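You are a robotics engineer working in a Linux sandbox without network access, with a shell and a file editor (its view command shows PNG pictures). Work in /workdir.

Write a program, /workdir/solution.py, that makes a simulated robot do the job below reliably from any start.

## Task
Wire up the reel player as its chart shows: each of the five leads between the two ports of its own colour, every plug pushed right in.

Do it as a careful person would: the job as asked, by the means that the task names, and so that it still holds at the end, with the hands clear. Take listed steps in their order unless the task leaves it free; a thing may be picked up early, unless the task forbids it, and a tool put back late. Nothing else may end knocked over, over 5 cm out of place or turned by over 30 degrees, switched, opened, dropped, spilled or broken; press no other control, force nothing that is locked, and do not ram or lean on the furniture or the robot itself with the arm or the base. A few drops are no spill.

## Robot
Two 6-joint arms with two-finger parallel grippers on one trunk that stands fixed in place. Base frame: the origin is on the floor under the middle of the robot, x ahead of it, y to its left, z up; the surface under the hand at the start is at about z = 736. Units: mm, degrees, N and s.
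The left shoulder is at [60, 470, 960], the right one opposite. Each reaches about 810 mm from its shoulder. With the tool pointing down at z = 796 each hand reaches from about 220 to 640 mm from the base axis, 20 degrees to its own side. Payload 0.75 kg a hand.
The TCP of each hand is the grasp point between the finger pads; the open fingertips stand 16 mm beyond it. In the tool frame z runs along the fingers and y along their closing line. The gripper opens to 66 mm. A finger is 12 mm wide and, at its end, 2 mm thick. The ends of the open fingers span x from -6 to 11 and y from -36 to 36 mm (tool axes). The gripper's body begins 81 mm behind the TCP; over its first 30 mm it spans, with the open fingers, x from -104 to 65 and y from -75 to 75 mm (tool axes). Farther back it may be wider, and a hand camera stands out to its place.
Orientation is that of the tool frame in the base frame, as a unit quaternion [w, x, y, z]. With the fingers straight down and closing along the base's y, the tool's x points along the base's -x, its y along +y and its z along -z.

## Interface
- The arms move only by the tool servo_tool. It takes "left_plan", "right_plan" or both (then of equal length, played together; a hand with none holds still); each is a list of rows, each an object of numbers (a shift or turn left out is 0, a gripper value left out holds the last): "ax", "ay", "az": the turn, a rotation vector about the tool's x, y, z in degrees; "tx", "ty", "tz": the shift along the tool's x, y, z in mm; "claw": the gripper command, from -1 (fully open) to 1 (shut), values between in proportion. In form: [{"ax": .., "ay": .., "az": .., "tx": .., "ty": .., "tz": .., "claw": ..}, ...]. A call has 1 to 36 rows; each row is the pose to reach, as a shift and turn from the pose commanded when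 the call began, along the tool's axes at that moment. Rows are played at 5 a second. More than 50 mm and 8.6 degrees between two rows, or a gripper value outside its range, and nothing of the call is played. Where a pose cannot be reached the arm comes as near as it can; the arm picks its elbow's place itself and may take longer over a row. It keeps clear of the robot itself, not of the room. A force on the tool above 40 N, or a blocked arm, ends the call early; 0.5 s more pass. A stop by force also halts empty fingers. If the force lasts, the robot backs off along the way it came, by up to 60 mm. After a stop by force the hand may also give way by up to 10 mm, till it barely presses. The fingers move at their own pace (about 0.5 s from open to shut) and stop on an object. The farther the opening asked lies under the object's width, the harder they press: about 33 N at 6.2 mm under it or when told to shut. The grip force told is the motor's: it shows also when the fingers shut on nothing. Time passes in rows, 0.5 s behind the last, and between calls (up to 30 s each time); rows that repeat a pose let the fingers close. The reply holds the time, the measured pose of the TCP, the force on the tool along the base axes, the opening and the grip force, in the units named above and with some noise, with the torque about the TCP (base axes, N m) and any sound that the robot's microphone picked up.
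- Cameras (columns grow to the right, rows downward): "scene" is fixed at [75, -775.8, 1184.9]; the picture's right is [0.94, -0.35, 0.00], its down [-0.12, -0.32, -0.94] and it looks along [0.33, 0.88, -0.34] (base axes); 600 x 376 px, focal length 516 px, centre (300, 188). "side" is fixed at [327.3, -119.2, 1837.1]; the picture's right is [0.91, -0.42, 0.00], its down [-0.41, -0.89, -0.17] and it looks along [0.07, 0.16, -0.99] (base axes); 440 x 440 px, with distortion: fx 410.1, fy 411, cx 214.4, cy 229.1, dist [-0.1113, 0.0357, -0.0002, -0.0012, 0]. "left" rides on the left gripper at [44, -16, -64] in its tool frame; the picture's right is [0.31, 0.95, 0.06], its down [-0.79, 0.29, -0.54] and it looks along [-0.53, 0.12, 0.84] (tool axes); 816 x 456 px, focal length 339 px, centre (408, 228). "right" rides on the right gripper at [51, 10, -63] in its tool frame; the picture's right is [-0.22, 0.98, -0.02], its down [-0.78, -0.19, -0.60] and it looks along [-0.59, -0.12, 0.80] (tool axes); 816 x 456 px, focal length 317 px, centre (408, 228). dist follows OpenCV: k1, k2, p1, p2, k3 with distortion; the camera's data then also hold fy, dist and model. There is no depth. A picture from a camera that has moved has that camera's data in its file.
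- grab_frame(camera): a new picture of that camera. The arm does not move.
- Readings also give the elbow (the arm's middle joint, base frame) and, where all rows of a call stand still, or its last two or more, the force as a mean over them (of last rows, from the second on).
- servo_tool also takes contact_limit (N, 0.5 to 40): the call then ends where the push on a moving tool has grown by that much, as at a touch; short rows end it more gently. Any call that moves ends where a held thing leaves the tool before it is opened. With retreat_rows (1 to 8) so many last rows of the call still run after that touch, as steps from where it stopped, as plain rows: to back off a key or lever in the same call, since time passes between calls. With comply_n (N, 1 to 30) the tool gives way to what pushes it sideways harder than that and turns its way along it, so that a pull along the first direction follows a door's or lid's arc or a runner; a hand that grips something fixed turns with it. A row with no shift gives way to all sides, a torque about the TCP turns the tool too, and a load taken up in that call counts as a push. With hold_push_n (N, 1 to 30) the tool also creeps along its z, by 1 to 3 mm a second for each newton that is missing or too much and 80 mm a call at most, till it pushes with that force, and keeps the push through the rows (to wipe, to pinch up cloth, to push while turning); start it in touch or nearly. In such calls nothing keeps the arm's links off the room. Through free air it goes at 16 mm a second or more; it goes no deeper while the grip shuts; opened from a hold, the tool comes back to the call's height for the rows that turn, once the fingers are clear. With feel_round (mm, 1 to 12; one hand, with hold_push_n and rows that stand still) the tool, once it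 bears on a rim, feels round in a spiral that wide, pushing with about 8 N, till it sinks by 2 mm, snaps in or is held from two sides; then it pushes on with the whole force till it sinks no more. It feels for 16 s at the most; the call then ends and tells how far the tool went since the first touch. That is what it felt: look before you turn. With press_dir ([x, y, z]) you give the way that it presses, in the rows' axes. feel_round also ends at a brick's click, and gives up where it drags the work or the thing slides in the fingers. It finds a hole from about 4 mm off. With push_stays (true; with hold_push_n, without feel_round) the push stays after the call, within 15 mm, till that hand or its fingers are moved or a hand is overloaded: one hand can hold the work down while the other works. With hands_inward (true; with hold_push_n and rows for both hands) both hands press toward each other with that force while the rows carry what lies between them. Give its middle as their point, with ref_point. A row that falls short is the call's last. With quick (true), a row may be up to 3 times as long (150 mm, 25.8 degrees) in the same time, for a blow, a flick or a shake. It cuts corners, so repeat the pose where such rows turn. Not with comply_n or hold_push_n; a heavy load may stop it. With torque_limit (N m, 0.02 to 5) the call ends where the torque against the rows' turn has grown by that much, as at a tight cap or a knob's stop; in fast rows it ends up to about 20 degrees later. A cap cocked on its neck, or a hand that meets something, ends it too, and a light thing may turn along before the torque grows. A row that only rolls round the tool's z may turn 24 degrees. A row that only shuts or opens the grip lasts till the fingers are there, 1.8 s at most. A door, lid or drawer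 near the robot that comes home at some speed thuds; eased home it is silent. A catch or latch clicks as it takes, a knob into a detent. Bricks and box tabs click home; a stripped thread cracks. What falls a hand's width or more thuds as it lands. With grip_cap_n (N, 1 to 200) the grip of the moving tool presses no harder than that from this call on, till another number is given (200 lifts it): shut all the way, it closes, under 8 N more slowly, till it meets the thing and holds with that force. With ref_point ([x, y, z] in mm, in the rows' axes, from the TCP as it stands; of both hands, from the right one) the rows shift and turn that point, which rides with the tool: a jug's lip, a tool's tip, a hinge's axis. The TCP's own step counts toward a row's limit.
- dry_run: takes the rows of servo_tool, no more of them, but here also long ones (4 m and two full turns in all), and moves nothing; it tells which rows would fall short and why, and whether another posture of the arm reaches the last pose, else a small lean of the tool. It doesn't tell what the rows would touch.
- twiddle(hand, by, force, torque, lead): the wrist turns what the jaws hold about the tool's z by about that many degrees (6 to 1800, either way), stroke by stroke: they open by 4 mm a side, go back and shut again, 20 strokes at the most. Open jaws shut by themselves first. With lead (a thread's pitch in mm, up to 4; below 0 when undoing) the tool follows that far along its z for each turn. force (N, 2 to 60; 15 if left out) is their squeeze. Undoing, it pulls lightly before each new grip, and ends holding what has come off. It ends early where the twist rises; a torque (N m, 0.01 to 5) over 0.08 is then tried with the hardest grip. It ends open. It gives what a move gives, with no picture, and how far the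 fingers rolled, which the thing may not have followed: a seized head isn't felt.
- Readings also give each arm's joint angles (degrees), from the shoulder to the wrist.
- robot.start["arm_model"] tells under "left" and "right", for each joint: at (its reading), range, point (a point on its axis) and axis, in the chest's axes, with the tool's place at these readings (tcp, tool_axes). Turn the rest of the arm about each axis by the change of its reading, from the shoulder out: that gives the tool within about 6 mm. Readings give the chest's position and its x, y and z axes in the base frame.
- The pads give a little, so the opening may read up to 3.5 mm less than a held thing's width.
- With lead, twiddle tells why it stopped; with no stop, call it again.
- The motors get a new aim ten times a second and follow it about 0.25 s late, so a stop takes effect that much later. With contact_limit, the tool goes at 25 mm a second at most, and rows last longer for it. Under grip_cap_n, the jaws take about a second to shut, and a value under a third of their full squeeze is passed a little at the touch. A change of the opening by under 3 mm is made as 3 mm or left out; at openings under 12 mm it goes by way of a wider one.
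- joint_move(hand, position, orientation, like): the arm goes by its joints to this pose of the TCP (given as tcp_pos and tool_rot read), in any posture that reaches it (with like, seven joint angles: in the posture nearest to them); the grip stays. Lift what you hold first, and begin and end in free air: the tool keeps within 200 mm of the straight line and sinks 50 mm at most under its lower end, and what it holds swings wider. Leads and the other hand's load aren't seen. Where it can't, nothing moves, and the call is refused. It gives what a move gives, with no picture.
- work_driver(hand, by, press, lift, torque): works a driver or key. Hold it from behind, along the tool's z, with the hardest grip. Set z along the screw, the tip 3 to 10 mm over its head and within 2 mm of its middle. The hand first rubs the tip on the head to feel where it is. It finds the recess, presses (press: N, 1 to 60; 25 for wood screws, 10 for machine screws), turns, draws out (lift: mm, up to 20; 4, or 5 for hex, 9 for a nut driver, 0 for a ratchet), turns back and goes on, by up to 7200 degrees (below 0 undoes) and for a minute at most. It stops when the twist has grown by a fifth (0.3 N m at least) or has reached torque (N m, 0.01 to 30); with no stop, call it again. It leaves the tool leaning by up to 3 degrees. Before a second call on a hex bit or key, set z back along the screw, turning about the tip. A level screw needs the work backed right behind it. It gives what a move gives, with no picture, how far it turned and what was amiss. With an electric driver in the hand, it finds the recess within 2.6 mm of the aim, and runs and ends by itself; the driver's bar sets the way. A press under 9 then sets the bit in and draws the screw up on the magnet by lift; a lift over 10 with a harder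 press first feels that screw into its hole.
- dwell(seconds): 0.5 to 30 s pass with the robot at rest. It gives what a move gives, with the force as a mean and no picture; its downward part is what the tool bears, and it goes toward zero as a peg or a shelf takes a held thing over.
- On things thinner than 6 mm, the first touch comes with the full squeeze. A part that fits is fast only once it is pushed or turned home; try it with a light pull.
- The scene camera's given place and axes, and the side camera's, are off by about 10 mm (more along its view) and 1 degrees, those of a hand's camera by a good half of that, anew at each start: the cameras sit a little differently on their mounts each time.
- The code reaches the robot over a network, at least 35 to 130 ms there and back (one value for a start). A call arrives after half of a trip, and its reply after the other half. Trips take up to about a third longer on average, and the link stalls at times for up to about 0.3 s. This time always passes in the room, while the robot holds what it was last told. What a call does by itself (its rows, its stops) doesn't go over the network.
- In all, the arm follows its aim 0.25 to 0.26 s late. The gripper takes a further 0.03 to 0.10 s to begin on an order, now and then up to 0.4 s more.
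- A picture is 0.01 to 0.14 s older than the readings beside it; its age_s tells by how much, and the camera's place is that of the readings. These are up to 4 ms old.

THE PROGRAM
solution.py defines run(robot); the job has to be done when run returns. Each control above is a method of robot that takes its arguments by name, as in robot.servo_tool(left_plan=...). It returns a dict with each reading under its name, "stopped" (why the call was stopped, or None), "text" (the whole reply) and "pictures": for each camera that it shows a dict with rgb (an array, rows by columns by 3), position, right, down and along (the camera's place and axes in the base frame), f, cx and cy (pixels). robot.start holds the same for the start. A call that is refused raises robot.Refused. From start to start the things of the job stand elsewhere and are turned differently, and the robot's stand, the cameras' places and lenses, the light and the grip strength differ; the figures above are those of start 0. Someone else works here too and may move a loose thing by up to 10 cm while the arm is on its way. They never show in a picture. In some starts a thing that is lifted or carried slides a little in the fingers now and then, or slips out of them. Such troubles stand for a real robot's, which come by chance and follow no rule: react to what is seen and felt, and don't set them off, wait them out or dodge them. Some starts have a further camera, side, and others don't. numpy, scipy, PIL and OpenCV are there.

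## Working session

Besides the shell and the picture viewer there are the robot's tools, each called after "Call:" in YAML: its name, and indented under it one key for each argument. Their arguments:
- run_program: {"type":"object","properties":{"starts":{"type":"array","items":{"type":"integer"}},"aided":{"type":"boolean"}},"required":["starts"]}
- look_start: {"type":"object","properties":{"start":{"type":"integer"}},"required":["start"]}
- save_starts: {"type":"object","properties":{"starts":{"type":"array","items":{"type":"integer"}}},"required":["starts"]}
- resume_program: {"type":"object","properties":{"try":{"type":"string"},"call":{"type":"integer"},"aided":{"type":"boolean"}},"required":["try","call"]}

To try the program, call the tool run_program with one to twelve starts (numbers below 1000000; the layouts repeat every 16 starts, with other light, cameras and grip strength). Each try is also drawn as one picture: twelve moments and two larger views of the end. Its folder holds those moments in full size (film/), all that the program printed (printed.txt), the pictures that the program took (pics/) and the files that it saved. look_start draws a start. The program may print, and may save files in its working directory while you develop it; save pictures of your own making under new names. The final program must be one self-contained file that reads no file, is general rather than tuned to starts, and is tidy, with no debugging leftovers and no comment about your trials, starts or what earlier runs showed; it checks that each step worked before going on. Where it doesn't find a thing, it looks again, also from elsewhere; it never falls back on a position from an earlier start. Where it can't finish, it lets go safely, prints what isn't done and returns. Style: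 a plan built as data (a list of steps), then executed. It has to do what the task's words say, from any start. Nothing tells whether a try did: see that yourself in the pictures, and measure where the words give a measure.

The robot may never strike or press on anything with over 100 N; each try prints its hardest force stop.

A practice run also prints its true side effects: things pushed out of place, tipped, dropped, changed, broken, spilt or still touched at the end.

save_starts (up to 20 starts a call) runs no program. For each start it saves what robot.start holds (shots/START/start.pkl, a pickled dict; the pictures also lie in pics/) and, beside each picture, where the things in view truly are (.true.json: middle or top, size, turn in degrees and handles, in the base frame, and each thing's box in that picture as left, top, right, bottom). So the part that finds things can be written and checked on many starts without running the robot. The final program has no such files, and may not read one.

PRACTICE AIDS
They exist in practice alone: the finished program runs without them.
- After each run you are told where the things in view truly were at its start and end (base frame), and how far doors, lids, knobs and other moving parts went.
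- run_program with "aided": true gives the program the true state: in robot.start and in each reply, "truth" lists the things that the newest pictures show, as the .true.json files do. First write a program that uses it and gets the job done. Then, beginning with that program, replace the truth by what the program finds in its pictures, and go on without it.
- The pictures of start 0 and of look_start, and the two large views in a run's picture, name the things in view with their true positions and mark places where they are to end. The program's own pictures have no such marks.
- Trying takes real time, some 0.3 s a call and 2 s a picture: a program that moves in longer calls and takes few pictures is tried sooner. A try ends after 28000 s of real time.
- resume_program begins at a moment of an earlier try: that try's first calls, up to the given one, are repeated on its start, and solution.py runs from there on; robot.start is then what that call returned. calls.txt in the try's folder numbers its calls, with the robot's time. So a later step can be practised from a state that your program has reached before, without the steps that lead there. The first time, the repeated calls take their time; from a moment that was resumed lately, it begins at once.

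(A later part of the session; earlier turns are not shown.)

View /workdir/v/m.png

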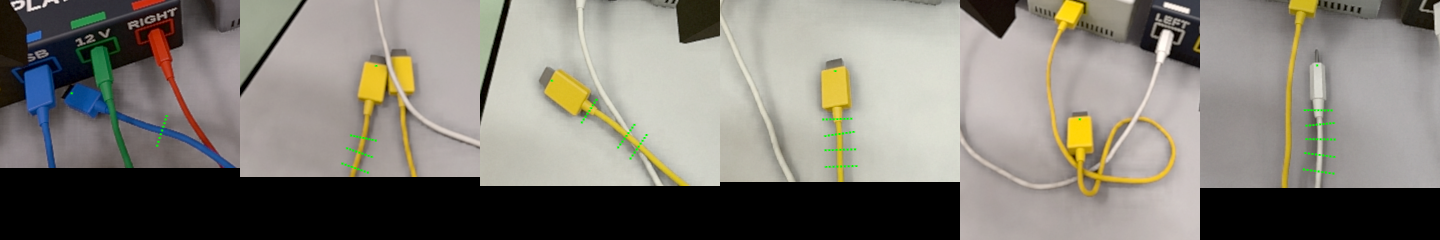

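```bash
cd /workdir && wc -l src/*.py && cat src/70_job.py
```

```text
  151 src/10_geometry.py
   72 src/20_pictures.py
   63 src/25_fingers.py
  105 src/30_ports.py
  106 src/35_calibration.py
  195 src/40_plugs.py
  113 src/45_spotting.py
  164 src/50_arm.py
   92 src/55_bench.py
  293 src/60_handling.py
  398 src/70_job.py
 1752 total
# ---------------------------------------------------------------- the job

# Poses of the left hand, mirrored for the right one: x, y, z, yaw, pitch, roll.
PARKED = (330, 330, 1000)
FINGER_LOOKOUTS = ((340, 150, 830), (320, 60, 850), (330, 240, 850))
PORT_LOOKOUTS = (
    (350, 260, 930, 10, 15, 0), (380, 250, 890, -30, 25, -15), (370, 170, 900, 25, 35, 15),
    (400, 110, 880, 20, 40, -20), (370, 130, 960, -5, 5, 0), (400, 60, 880, -30, 35, 15),
    (400, 0, 880, -10, 45, 0), (420, 120, 850, 0, 45, 0), (420, 270, 860, 10, 25, 10))
# Looks at the table: how far before the row, how far along it from its right end, yaw, height.
SURVEY = tuple((120, part, 0, 190) for part in (0.9, 0.63, 0.37, 0.08))
SEARCH = SURVEY + tuple((out, part, yaw, 160) for out, yaw in ((60, 25), (170, -25)) for part in np.linspace(0, 0.9, 5))
SEATED, LATCHED = 1.2, 2.5  # a plug that stands out by less is right in, or at least past its click
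ENOUGH_PUSHES, MOST_PUSHES = 3, 5  # on a plug that gives no click


class Job:
    def __init__(self, robot):
        self.arms = [Arm(robot, name) for name in ("left", "right")]
        self.arms[0].twin, self.arms[1].twin = self.arms[::-1]
        self.hands, self.bench = [], None
        self.loose = {colour: [] for colour in COLOURS}  # where plugs were last seen lying
        self.mirages = []  # where a closer look showed no plug
        self.tugs = []  # where cables have been taken hold of
        self.table_views = []
        self.port = None  # the port that is being worked on
        self.checked = set()  # ports whose plugs have been seen right in since a lead was last handled

    def clear_hands(self, but=None):
        for arm in self.arms:
            if arm is not but and distance(arm.tool, arm.mirrored(*PARKED)) > 30:
                for hand in self.hands:
                    if hand.arm is arm:
                        hand.rise()
                arm.travel(arm.mirrored(*PARKED), FULL_OPENING)

    def use(self, hand):
        self.clear_hands(but=hand.arm)
        return hand

    def look_from(self, arm, stand):
        self.clear_hands(but=arm)
        arm.travel(arm.mirrored(*stand), FULL_OPENING)
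        return arm.look()

    def find_fingers(self, arm):
        for stand in FINGER_LOOKOUTS:
            views = [self.look_from(arm, stand)]
            for opening in (44, 22, 12):
                arm.set_fingers(opening)
                views.append(arm.look())
            mount = locate_camera(views, arm.told_mount)
            if mount is not None:
                arm.mount = mount
                return
        raise Setback("the fingers don't show in the pictures")

    def find_ports(self):
        sightings = []
        for arm in self.arms[::-1]:
            views = [self.look_from(arm, stand) for stand in PORT_LOOKOUTS]
            arm.tint = colour_cast(views)
            sightings += [seen for view in views for seen in sight_ports(view)]
        ports = gather_ports(sightings)
        if len(ports) < 2 * len(COLOURS):
            raise Setback("not all ports were seen")
        misfit = calibrate(self.arms, ports, (100, 20, 1.5))
        self.bench = Bench(ports)
        self.hands = [Hand(arm, self.bench) for arm in self.arms]
        dbg('cal', misfit, [len(p.sightings) for p in ports], self.bench.scale, six(ports[4].frame)) #DBG
        REC.note(cal=[(a.correction, a.mount, a.tint) for a in self.arms], ports=[(p.colour, p.frame) for p in ports], scale=self.bench.scale) #DBG

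    def look_over(self, place, yaw=0, height=190):
        """A picture of the table round a place, by the hand on that side."""
        hand = self.use(self.hands[int(place[1] < 0)])
        view = hand.look_at(pose(place, angles(self.bench.row)[0] + yaw), 5, height)
        self.table_views.append(view)
        return view

    def table_place(self, out, part):
        return carry(self.bench.row, (-out, self.bench.right + part * (self.bench.left - self.bench.right), 0))

    def find_plugs(self):
        views = [self.look_over(self.table_place(out, part), *how) for out, part, *how in SURVEY]
        for colour in COLOURS:
            matches = distinct([match for view in views for match in self.bench.loose_plugs(view, colour)])
            self.loose[colour] = [match.frame for match in matches if self.bench.kinds[colour].believes(match)][:2]
            dbg(colour, brief(self.bench, matches)) #DBG

    def nearest_first(self, frames, port):
        """Plugs of one lead, first the one that lies on this port's side."""
        toward = port.frame[:3, 3] - self.bench.mate(port).frame[:3, 3]
        return sorted(frames, key=lambda frame: -frame[:3, 3] @ toward)

    def plug_for(self, port):
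        """Where the loose plug for this port was last seen, in a list that is empty if there is none."""
        return [] if port.taken else self.nearest_first(self.loose[port.colour], port)[:1]

    def find_plug(self, port):
        """Where the loose plug for this port lies now."""
        expected = (self.plug_for(port) or [port.frame @ pose((-100, 0, -35))])[0]
        looks = [(self.table_place(out, part), *how) for out, part, *how in SEARCH]
        looks = [(carry(expected, BODY),)] + sorted(looks, key=lambda look: distance(pose(look[0]), expected))
        kind, wanted = self.bench.kinds[port.colour], 1 if self.bench.mate(port).taken else 2
        matches, self.table_views = [], []

        def near(match, frames, reach):
            return any(distance(match.frame, frame) < reach for frame in frames)

        for look in looks:
            with contextlib.suppress(Setback):
                matches = distinct(matches + self.bench.loose_plugs(self.look_over(*look), port.colour))
            dbg(' spot', brief(self.bench, matches)) #DBG
            sure = [match for match in matches
                    if (kind.believes(match) or near(match, [expected], 6)) and not near(match, self.mirages, 8)]
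            if len(sure) >= wanted or any(near(match, [expected], 20) for match in sure):
                break
        if not matches:
            raise Setback("no loose plug is to be seen")
        matches = sorted(sure or matches, key=lambda match: (
            near(match, self.mirages, 8), distance(match.frame, expected) / 1000 - match.support))
        self.loose[port.colour] = self.nearest_first([match.frame for match in matches[:wanted]], port)
        return self.loose[port.colour][0]

    def measure_plug(self, grip, frame):
        exact = self.use(grip.hand).measure_plug(grip.kind, frame, grip.pitch)
        if exact is None:
            self.mirages.append(frame)
            raise Setback("the plug is not where it was seen")
        return exact

    def grips(self, colour, hands=None, pitches=range(10, 51, 5), places=BODY_GRIPS, leans=LEANS):
        kind = self.bench.kinds[colour]
        choices = itertools.product(hands or self.hands, pitches, places, leans if kind.round else [0])
        return [Grip(hand, kind, pitch, along, -hand.arm.side * lean) for hand, pitch, along, lean in choices]

    def best_grip(self, colour, *frames, port=None, **choices):
        return max(self.grips(colour, **choices), key=lambda grip: grip.merit(*frames, port=port))

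    def spot_for(self, grip, port, near):
        """A free place on the table that this grip reaches, if possible one from which the plug can go to its port."""
        rated = [(onward.merit(port=port), onward) for onward in self.grips(port.colour, places=BODY_GRIPS[:1])]
        good = [onward for merit, onward in rated if merit > max(merit for merit, _ in rated) - 12]
        spots = []
        for spot in self.bench.free_spots(self.table_views, port.colour, near):
            if len(spots) < 80 and grip.comfort(spot) > 2:
                if any(onward.comfort(spot @ pose(yaw=-15), spot @ pose(yaw=15)) > 8 for onward in good):
                    return spot
                spots.append(spot)
        if not spots:
            raise Setback("there is no place to lay the plug down")
        return min(spots, key=lambda spot: distance(spot, port.frame))

    def pick_up(self, grip, frame, port):
        """Lifts a loose plug. If another lead comes with it, it is put down, to be taken from the other side."""
        hand, toward = grip.hand, np.sign(within(level(frame), port.frame[:3, 3])[1])
        port.awkward = True
        hand.part_cables(grip, frame, -toward if port.snags % 2 else toward)
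        hand.take(grip, frame)
        port.awkward = False
        hand.lift()
        if not hand.measure_hold():
            port.snags += 1
            if port.snags % 3:
                self.put_down(hand, port)
                raise Setback("another lead came up with the plug")

    def put_down(self, hand, port):
        self.loose[port.colour][:1] = [hand.spot_below()]
        hand.put_down()

    def drag_out(self, frame, port):
        """Draws a plug that the fingers can't get at into the open by its cable."""
        view = self.look_over(carry(level(frame), (-70, 0, 0)))
        kind, options = self.bench.kinds[port.colour], []
        flat = raised(level(frame), self.bench.table + kind.height / 2 - 2 - frame[2, 3])
        for along, straight in trace_cable(view, kind, flat):
            place = straight @ pose((along, 0, 0))
            tugged = sum(distance(place, tug) < 15 for tug in self.tugs)
            for grip in self.grips(port.colour, pitches=(-10, 5, 20), places=[along], leans=[0]):
                room = min(grip.hand.clearance(grip.tool(straight), grip.opening), 20)
                merit = 2 * min(grip.comfort(straight), 10) + room + along / 10 - 15 * tugged
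                options += [(merit, grip, straight, place)] * int(grip.comfort(straight) > 2)
        if not options:
            raise Setback("neither the plug nor its cable can be reached")
        _, grip, straight, place = max(options, key=lambda option: option[0])
        dbg(' RELAY drag', grip.hand.arm.name, grip.pitch, '%.0f %.0f' % (grip.along, grip.comfort(straight))) #DBG
        self.tugs.append(place)
        self.use(grip.hand).part_cables(grip, straight, 0)
        grip.hand.take(grip, straight)
        grip.hand.draw_back(50)
        self.put_down(grip.hand, port)

    def shift_plug(self, frame, port):
        """Lays a plug that is hard to take, in the way or too far from its port down in a better place."""
        choices = dict(pitches=range(-20, 51, 10), leans=[0])
        grip = self.best_grip(port.colour, frame, **choices)
        if not port.awkward and grip.comfort(frame) > 8:
            halfway = pose((frame[:3, 3] + carry(port.frame, (-140, 0, -35))) / 2)
            self.look_over(halfway[:3, 3])
            frame = self.measure_plug(grip, frame)
            grip = self.best_grip(port.colour, frame, hands=[grip.hand], **choices)
        if port.awkward or grip.comfort(frame) <= 8:
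            port.awkward = False
            self.drag_out(frame, port)
            return
        spot = self.spot_for(grip, port, halfway)
        dbg(' RELAY', grip.hand.arm.name, grip.pitch, grip.along, '%.0f' % grip.comfort(frame), six(between(self.bench.row, spot))[:2]) #DBG
        self.pick_up(grip, frame, port)
        grip.hand.carry_over(grip.tool(spot))
        self.put_down(grip.hand, port)

    def make_room(self, port):
        """Moves the loose plugs away that a plug in this port would shut in."""
        for other in self.bench.ports:
            if other is not port and any(self.bench.buries(port, frame) for frame in self.plug_for(other)):
                self.port = other
                self.checked.clear()
                if self.bench.buries(port, frame := self.find_plug(other)):
                    self.shift_plug(frame, other)

    def plug_in(self, port):
        for _ in range(3):
            frame = self.find_plug(port)
            grip = self.best_grip(port.colour, frame, port=port)
            if grip.comfort(frame, port=port) > 4 and not port.awkward:
                hand = self.use(grip.hand)
                socket = hand.measure_port(port, grip.pitch)
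                frame = self.measure_plug(grip, frame)
                grip = self.best_grip(port.colour, frame, port=port, hands=[hand])
                if grip.comfort(frame, port=port) > 0:
                    break
            self.shift_plug(frame, port)
        else:
            raise Setback("the plug can't be brought within reach")
        dbg(' grip', hand.arm.name, grip.pitch, grip.along, grip.lean, '%.0f %.0f' % (grip.comfort(frame, port=port), grip.merit(frame, port=port))) #DBG
        self.pick_up(grip, frame, port)
        hand.check_hold(socket)
        hand.carry_over(hand.holding(socket @ pose((-grip.kind.tip - 25, 0, 0))))
        hand.measure_hold()
        port.pressed = False
        self.push_in(hand, port, socket)
        del self.loose[port.colour][0]

    def push_in(self, hand, port, socket):
        port.taken = False
        port.pressed |= hand.insert(socket, PUSHES[1:2] if port.pressed else PUSHES)
        port.taken = True
        hand.let_go()

    def inspect(self, grip, port):
        """The frames of this port and of the plug that sticks in it."""
        kind, hand = grip.kind, self.use(grip.hand)
        views, sightings = hand.look_at_port(port, min(grip.pitch, 25))
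        if sightings:
            port.taken = False
            raise Setback("the plug has come out")
        socket = frame_behind_plug(port, views, [-kind.edge_image(view) for view in views], self.bench.scale)
        guesses = (pose(), pose((-kind.tip / 2, 0, 0)), pose(pitch=12) @ pose((-kind.tip, 0, 0)))
        roll = 20 if kind.round else 2
        matches = [kind.fit(views, socket @ guess, (2, slack, slack, roll, 1 + 3 * slack, 1 + 3 * slack))
                   for guess, slack in zip(guesses, (0.1, 0.1, 2.0))]
        match = max(matches, key=lambda match: match.support - 0.1 * (match is matches[-1]))
        dbg(' seated', port.colour, hand.arm.name, six(between(socket, match.frame)), '%.2f %.2f' % (match.support, match.visible), within(port.frame, socket[:3, 3])) #DBG
        if match.support < 0.4:
            raise Setback("neither the port nor a plug in it is to be seen")
        return socket, match.frame

    def connect(self, port):
        """Sees to it that a plug is right in this port."""
        if port in self.checked:
            return
        self.port = port
        if not port.taken:
            self.checked.clear()
            self.plug_in(port)
        grip = self.best_grip(port.colour, port=port)
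        for pushes in range(MOST_PUSHES):
            socket, frame = self.inspect(grip, port)
            gap = -within(socket, frame[:3, 3])[0]
            port.pressed = gap < LATCHED and (port.pressed or gap < SEATED / 2 or pushes >= ENOUGH_PUSHES)
            if port.pressed and gap < SEATED + pushes / 4:
                self.checked.add(port)
                return
            self.checked -= {other for other in self.checked if distance(other.frame, port.frame) < 60}
            grip.hand.arm.travel(grip.tool(frame, grip.lean, up=22), grip.opening)
            grip.hand.take(grip, frame, grip.lean)
            self.push_in(grip.hand, port, socket)
        raise Setback("the plug does not go right in")

    def recover(self):
        """Empties the hands: a plug is left in its port if it sticks there, else it is laid on the table."""
        for hand in self.hands:
            with contextlib.suppress(Setback):
                if hand.held is not None:
                    depth, *across = hand.tip(self.port.frame)
                    self.port.taken = depth > ENTERED and np.linalg.norm(across) < 5
                    if not self.port.taken:
                        self.set_aside(hand, self.port)
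            with contextlib.suppress(Setback):
                if hand.grip:
                    hand.let_go()

    def set_aside(self, hand, port):
        with contextlib.suppress(Setback):
            if hand.holds_something():
                hand.lift()
                hand.carry_over(hand.grip.tool(self.spot_for(hand.grip, port, hand.arm.tool)))
        self.loose[port.colour][:1] = [hand.spot_below()]
        if hand.holds_something():
            hand.put_down()

    def order(self):
        """The ports in an order in which a plugged lead covers few loose plugs and does not cross itself.
        Flat plugs come early, before other cables can tip them over."""
        plugs = {port: self.plug_for(port) for port in self.bench.ports}

        def hindrance(port):
            shade = 1.5 * self.bench.kinds[port.colour].round
            shade += sum(self.bench.shadow(port, frame) + 2 * self.bench.buries(port, frame)
                         for other in plugs if other is not port for frame in plugs[other])
            for frame in plugs[port]:
                way = within(port.frame, frame[:3, 3])[1]
                shade += abs(way) / 1000
                for other in plugs.get(self.bench.mate(port), ()):
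                    shade += 3 * (0 < within(port.frame, other[:3, 3])[1] / way < 1)
            return shade

        ports = []
        while plugs:
            ports.append(min(plugs, key=hindrance))
            del plugs[ports[-1]]
        return ports


# ---------------------------------------------------------------- the plan


@dataclass
class Step:
    title: str
    action: object
    arguments: tuple = ()
    tries: int = 2
    needed: bool = True


def survey_plan(job):
    return [*(Step(f"steady the {arm.name} arm", arm.rest) for arm in job.arms),
            *(Step(f"find the {arm.name} fingers", job.find_fingers, (arm,)) for arm in job.arms),
            Step("find the ports", job.find_ports)]


def wiring_plan(job):
    """Each port is connected, and then all are gone over till none has needed a hand."""
    def name(port):
        return f"port {job.bench.ports.index(port) + 1} from the left"

    def connect(port):
        return Step(f"plug the {port.colour} lead into {name(port)}", job.connect, (port,), tries=3)

    plan = []
    for port in job.order():
        plan += [Step(f"make room under {name(port)}", job.make_room, (port,), needed=False), connect(port)]
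    return plan + [connect(port) for port in 3 * job.bench.ports]


def execute(plan, job):
    """Runs the steps, each again after a setback; gives the reason for each one that is not done."""
    undone = {}
    for step in plan:
        for _ in range(step.tries):
            if step.needed and not any(a in job.checked for a in step.arguments): dbg('STEP', *[job.bench.ports.index(a) if isinstance(a, Port) else '' for a in step.arguments], step.title[:18]) #DBG
            if job.bench: REC.note(taken=[p.taken for p in job.bench.ports], loose=job.loose) #DBG
            try:
                step.action(*step.arguments)
                undone.pop(step.title, None)
                break
            except Setback as setback:
                dbg('SETBACK', setback) #DBG
                if step.needed:
                    undone[step.title] = str(setback)
                job.recover()
    return undone


def run(robot):
    robot = Rec(robot) #DBG
    job = Job(robot)
    undone = execute(survey_plan(job), job)
    if job.bench:
        execute([Step("find the plugs", job.find_plugs, needed=False)], job)
        undone |= execute(wiring_plan(job), job)
    else:
        undone["plug in the five leads"] = "the ports were not found"
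    undone |= execute([Step("clear the hands", job.clear_hands)], job)
    for title, reason in undone.items():
        print(f"Not done: {title} ({reason})")
```

```bash
cd /workdir && cat src/60_handling.py
```

```text
# ---------------------------------------------------------------- handling a plug

CRUISE = 105.0  # height of the fingertips over the table on the way,
CARRY = 66.0  # and with a plug between them
BODY_GRIPS = (-13, -17, -21)  # places along a plug
LEANS, MOST_LEAN = (0, 18), 25.0  # of the hand, about the plug's axis
BLOCKED, TAUT = 7.0, 25.0  # a hand that falls short by more has met something, or is held back by a lead
ENTERED = 2.5  # a tip this deep is past the lead-in of the port
RIM_PUSH, LEAD_IN_PUSH, PUSHES = 12.0, 20.0, (22.0, 27.0, 33.0)
POKES = ((0, 0), (0, 0), (0, -1.5), (0, 1.5), (1.5, 0), (-1.5, 0), (0, -3), (0, 3))


@dataclass
class Grip:
    """One way to hold a plug: with which hand, at what pitch of the fingers, and where along the plug."""
    hand: "Hand"
    kind: PlugKind
    pitch: float
    along: float
    lean: float  # at its port, the hand may be rolled about a round plug

    @property
    def opening(self):
        return (self.kind.width if self.along in BODY_GRIPS else 6.0) + 2 * FINGER_ROOM

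    def tool(self, frame=pose(), lean=0.0, up=0.0):
        """The tool's pose with the fingertips level with the underside of a plug in this frame, or so far up."""
        if not self.kind.round and abs(tipped := angles(frame)[2]) > 8:
            lean = np.clip(tipped, -MOST_LEAN, MOST_LEAN)
            up += FINGER_ROOM * abs(np.sin(np.radians(lean)))
        height = up + FINGER_HALF_WIDTH * abs(np.sin(np.radians(self.pitch))) - self.kind.height / 2
        place = level(frame @ pose((self.along, 0, 0))) @ pose(roll=lean)
        return place @ tool_pose((0, 0, height), pitch=self.pitch) @ pose(-FINGERTIP)

    def comfort(self, *frames, port=None):
        """The least comfort of the hand, with the plug lying in any of these frames or sticking in this port."""
        tools = [self.tool(frame) for frame in frames] + ([self.tool(port.frame, self.lean)] if port else [])
        return min(self.hand.comfort(tool, self.opening, port) for tool in tools)

    def merit(self, *frames, port=None):
        """Best is a roomy, upright grip near the plug's front, in which the arm pushes well at the port."""
        comfort = self.comfort(*frames, port=port)
        strain = self.hand.arm.strain(self.tool(port.frame, self.lean), port.frame[:3, 0]) if port and comfort > -50 else 0
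        oddness = abs(self.pitch - 33) / 4 + abs(self.along + 13) / 2 + abs(self.lean) / 5
        return min(comfort, 3 * comfort - 8, 15) - strain - oddness


class Hand:
    """An arm at work on the bench."""

    def __init__(self, arm, bench):
        self.arm, self.bench = arm, bench
        self.grip = None
        self.held = None  # the plug in the tool's frame
        self.push = 0.0

    def clearance(self, tool, opening, but=None):
        return self.bench.clearance(carry(tool, hand_points(self.arm, opening)), but)

    def comfort(self, tool, opening, but=None):
        """Below zero, the pose is out of reach or too close to a device or a plug."""
        return min(self.arm.ease(tool), 4 * (self.clearance(tool, opening, but) - 1))

    def no_lower_than(self, tool, height):
        return raised(tool, max(0, self.bench.table + height - carry(tool, FINGERTIP)[2]))

    def rise(self, height=CRUISE):
        if distance(self.no_lower_than(self.arm.tool, height), self.arm.tool) > 8:
            self.arm.move(self.no_lower_than(self.arm.tool, height))

    def go(self, tool):
        """Takes the empty hand there; on a long way it keeps above everything."""
        if distance(self.arm.tool, tool) > 90 or np.linalg.norm(unscrew(between(self.arm.tool, tool))[3:]) > 0.6:
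            self.rise()
            if distance(self.no_lower_than(tool, CRUISE), tool) > 8:
                self.arm.travel(self.no_lower_than(tool, CRUISE), FULL_OPENING)
        self.arm.travel(tool, FULL_OPENING)

    def stand(self, frame, pitch, height, side=0):
        """A pose that shows the frame's origin just short of the fingertips, as near to the one asked for as may be."""
        changes = itertools.product((0, 20, 40), range(-40, 41, 5), (0, -20, 20, -45, 45, -90, 90))
        for lift, lean, yaw in sorted(changes, key=lambda change: np.abs(change).sum()):
            back = (height + lift) * np.tan(np.radians(min(pitch + lean + 8, 42)))
            tool = tool_pose((-back, side, height + lift), pitch=pitch + lean) @ pose(-FINGERTIP)
            tool = level(frame) @ pose(yaw=yaw) @ tool
            if pitch + lean <= 55 and self.arm.ease(tool) > 0 and self.clearance(tool, FULL_OPENING) > 7:
                return tool
        raise Setback("there is no place to look from")

    def look_at(self, frame, pitch, height, side=0):
        self.go(self.stand(frame, pitch, height, side))
        return self.arm.look()

    def look_at_port(self, port, pitch):
        """Near pictures of a port, and its sightings in them; a plug that sticks in it hides it."""
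        views = [self.look_at(port.frame @ pose((-8, 0, 0)), pitch, 28, side) for side in (16, -16)]
        return views, [seen for view in views for seen in sight_ports(view) if distance(pose(seen.place), port.frame) < 15]

    def measure_port(self, port, pitch):
        """The port's frame as this hand sees it when it is turned as for plugging."""
        _, sightings = self.look_at_port(port, pitch)
        frame = refined_frame(port, sightings, self.bench.scale) if sightings else port.frame
        dbg(' port', len(sightings), within(port.frame, frame[:3, 3])) #DBG
        return frame

    def measure_plug(self, kind, frame, pitch):
        """A loose plug's frame, seen from close by from above and from both sides; None if it isn't there."""
        views = []
        for lean, height, side in ((min(pitch, 10), 64, 0), (pitch, 52, 20), (pitch, 52, -20)):
            views.append(self.look_at(frame @ kind.middle, lean, height, side))
            match = kind.fit(views, frame, (3, 3, 2, 12, 5, 5))
            dbg(' plug', six(between(frame, match.frame)), '%.2f %.2f' % (match.support, match.visible)) #DBG
            if match.support > 0.45:
                frame = match.frame
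        dbg(' lies', six(between(self.bench.row, frame))) #DBG
        REC.note(plug=(kind.colour, frame)) #DBG
        return frame if match.support > 0.52 else None

    def part_cables(self, grip, frame, side):
        """Slips the shut fingers in from one side to just over a plug, so that they open with no cable between them."""
        height = np.ptp(carry(frame, grip.kind.parts[0])[:, 2]) / 2 + grip.kind.height / 2
        beside = grip.tool(level(frame) @ pose((0, 10 * side, 0)), up=height + 8)
        self.rise()
        self.arm.set_fingers(0)
        self.arm.travel(self.no_lower_than(beside, CRUISE - 20))
        self.arm.move(beside, pace=8)
        self.arm.move(grip.tool(frame, up=height + 2.5), pace=2.5)
        self.arm.set_fingers(grip.opening)

    def take(self, grip, frame, lean=0.0):
        """Lowers the open fingers over a plug and shuts them."""
        arm, kind, goal = self.arm, grip.kind, grip.tool(frame, lean)
        self.grip, self.push = grip, 0.0
        arm.move(goal, pace=2.5)
        if 2.5 < arm.miss < BLOCKED:
            arm.trim += arm.goal - arm.joints
            arm.move(goal)
        match = kind.fit([arm.look()], frame, (1.0, 1.0, 0.5, 10, 2, 2))
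        dbg(' astride', carry(arm.tool, FINGERTIP) - carry(goal, FINGERTIP), arm.force.round(), six(between(frame, match.frame)), '%.2f' % match.support) #DBG
        frame = match.frame if match.support > 0.6 else frame
        if arm.miss > BLOCKED:
            raise Setback("something keeps the fingers from the plug")
        arm.set_fingers(0)
        lying = grip.tool() @ between(arm.tool, frame)
        rolled = kind.round or abs(arm.opening + 0.7 - kind.width) > 0.7
        self.held = between(grip.tool(), pose(lying[:3, 3] * [1, 0, 1], *angles(lying) * [0, 1, rolled]))
        dbg(' shut', arm.opening, '%.1f' % (arm.opening - kind.width), six(grip.tool() @ self.held)) #DBG
        if not self.holds_something():
            raise Setback("the fingers shut on nothing")

    def holds_something(self):
        return self.held is not None and self.arm.opening > 1.5

    def draw_back(self, way):
        """Draws the held plug back by at least so much, from under cables and from under the plugs in the ports."""
        drawn = level(self.arm.tool @ self.held) @ pose((-way, 0, 0))
        ends = carry(between(self.bench.row, drawn), [(self.grip.kind.tip, 0, 0), (-40, 0, 0)])
        back = np.clip(ends[:, 0].max() + 50, 0, 130)
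        self.arm.trim = np.zeros(6)
        self.arm.move(raised(self.arm.tool, 8), pace=4)
        self.arm.move(pose(self.bench.row[:3, :3] @ [-back, 0, 6] - way * drawn[:3, 0]) @ self.arm.tool, pace=7)

    def lift(self):
        self.draw_back(18)
        self.rise(CARRY)

    def carry_over(self, tool):
        """Takes the held plug to over this pose of the tool, in stages, so as to notice a lead that draws tight."""
        path = self.arm.way_to(self.no_lower_than(tool, CARRY), pace=10)
        for first in range(0, len(path), 4):
            self.arm.follow(path[first:first + 4])
            dbg('    miss %.0f' % self.arm.miss, self.arm.force.round()) if self.arm.miss > 6 else None #DBG
            if self.arm.miss > TAUT:
                self.arm.follow(path[first::-1])
                raise Setback("the lead is caught")

    def measure_hold(self):
        """Sees how the plug sits in the fingers now, and tells whether they hold it alone."""
        kind, view = self.grip.kind, self.arm.look()
        if not self.holds_something():
            raise Setback("the plug has slipped out")
        near = kind.fit([view], self.held, (1.0, 0.3, 0.8, 12 if kind.round else 2, 3, 0.7), held=True)
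        far = kind.fit([view], self.held, (5, 0.3, 3, 12, 10, 0.7), held=True)
        match = far if far.support > max(near.support + 0.06, 0.6) and far.visible > 0.5 else near
        if match.support > 0.45:
            self.held = match.frame
        dbg(' held', six(self.grip.tool() @ match.frame), '%.2f %.2f' % (near.support, far.support), 'COVERED' * int(kind.covered(view, self.held))) #DBG
        REC.note(held=(kind.colour, self.held)) #DBG
        width = np.ptp(carry(self.held, kind.parts[0])[:, 1])
        return abs(self.arm.opening + 1.0 - width) < 2.7 and not kind.covered(view, self.held)

    def check_hold(self, socket):
        if self.comfort(self.holding(socket), self.arm.opening) < -4:
            raise Setback("the plug sits badly in the fingers")

    def holding(self, frame):
        """The tool's pose that brings the held plug into this frame, or a round one into its line."""
        roll = self.grip.lean + angles(self.grip.tool() @ self.held)[2] if self.grip.kind.round else 0
        return frame @ pose(roll=roll) @ np.linalg.inv(self.held)

    def tip(self, socket):
        """Where the end of the held plug is in the port's frame."""
        return within(socket, carry(self.arm.tool @ self.held, (self.grip.kind.tip, 0, 0)))

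    def bring_tip(self, socket, depth, across, pace=2.5, push=0.0):
        goal, self.push = self.holding(socket @ pose((depth - self.grip.kind.tip, *across))), push
        self.arm.move(goal, pace=pace, force=self.arm.bearable(push * socket[:3, 0]))
        if depth > -4: dbg('   ', push, self.tip(socket), angles(between(socket, self.arm.tool @ self.held))[:2], (self.arm.force @ socket[:3, :3]).round().astype(int), 'click' * self.arm.clicked) #DBG
        return self.tip(socket)[0]

    def strays(self, socket, across, limit=3.0):
        return np.linalg.norm(self.tip(socket)[1:] - across) > limit

    def enter(self, socket, across):
        """Sets the tip into the port's mouth, and pushes till it has slid down the lead-in."""
        self.bring_tip(socket, -11, across, pace=5)
        self.measure_hold()
        self.check_hold(socket)
        for depth in (-8, -6, -4.5, -3):
            self.bring_tip(socket, depth, across)
            if not self.strays(socket, across, 1.8):
                break
            dbg('    trim', self.tip(socket)) #DBG
            self.arm.trim += 0.7 * (self.arm.goal - self.arm.joints)
        depth = self.bring_tip(socket, 1.0, across, pace=1.5)
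        while depth < ENTERED and self.push < (RIM_PUSH if depth < 1 else LEAD_IN_PUSH) and not self.strays(socket, across):
            depth = self.bring_tip(socket, depth + 1.5, across, push=self.push + 2)
        if depth < ENTERED:
            self.bring_tip(socket, depth, self.tip(socket)[1:])

    def press(self, socket, most):
        """Pushes along the port's axis, harder where the plug sticks, till it has clicked and goes no deeper."""
        depth, *across = self.tip(socket)
        push, home = max(self.push, 5), False
        while push <= most + 6 * self.arm.clicked and not home:
            clicked, before = self.arm.clicked, depth
            depth = self.bring_tip(socket, depth + 2, across, push=push)
            push += 3 if depth < before + 0.8 or self.arm.clicked else 1
            home = clicked and depth < before + 0.5
            if depth > self.grip.kind.tip + 4 or self.strays(socket, across):
                break
        dbg(' PRESS', self.grip.kind.colour, self.arm.name, self.grip.pitch, 'push', self.push, self.tip(socket) - [self.grip.kind.tip, 0, 0], self.arm.clicked) #DBG
        self.bring_tip(socket, depth + 0.5, across)

    def loosen(self):
        """Opens the fingers for a moment, so that a plug that has jammed in its port can right itself."""
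        self.relax()
        self.arm.set_fingers(self.grip.kind.width + 4)
        self.arm.set_fingers(0)
        self.push = 10.0

    def insert(self, socket, pushes):
        """Puts the held plug into the port, with at most these pushes one after the other; tells whether it clicked."""
        self.arm.clicked, pushes, pokes = False, list(pushes), list(POKES)
        while self.tip(socket)[0] < ENTERED or pushes and not self.arm.clicked:
            with contextlib.suppress(Stopped):
                if self.tip(socket)[0] >= ENTERED:
                    self.press(socket, pushes.pop(0))
                    if pushes and not self.arm.clicked and self.tip(socket)[0] > 2 * ENTERED:
                        self.loosen()
                elif pokes:
                    self.arm.clicked = False
                    self.enter(socket, pokes.pop(0))
                else:
                    raise Setback("the plug does not go into the port")
            self.push = min(self.push, 14.0)
        return self.arm.clicked

    def relax(self):
        """Takes all push off the hand where it is."""
        self.arm.heading, self.arm.trim = np.zeros((2, 6))
        self.arm.follow([self.arm.joints] * 2)

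    def let_go(self):
        """Opens the fingers a little and lifts them clear."""
        arm, grip = self.arm, self.grip
        self.relax()
        arm.set_fingers(grip.opening)
        self.held = self.grip = None
        arm.move(arm.tool @ between(grip.tool(), grip.tool(pose((-4, 0, 0)), up=26)), pace=6)

    def spot_below(self):
        spot = level(self.arm.tool @ np.linalg.inv(self.grip.tool()))
        return raised(spot, self.bench.table + self.grip.kind.height / 2 - spot[2, 3])

    def put_down(self):
        """Lays the held plug on the table under it, a flat one as flat as may be."""
        goal = self.grip.tool(self.spot_below() @ pose(roll=-angles(self.grip.tool() @ self.held)[2]))
        height = max(0, self.bench.table - carry(goal @ self.held, self.grip.kind.parts[0])[:, 2].min())
        self.arm.move(raised(goal, height + 10), pace=8)
        self.arm.move(raised(goal, height + 0.5), pace=3)
        self.let_go()
        self.rise()
```

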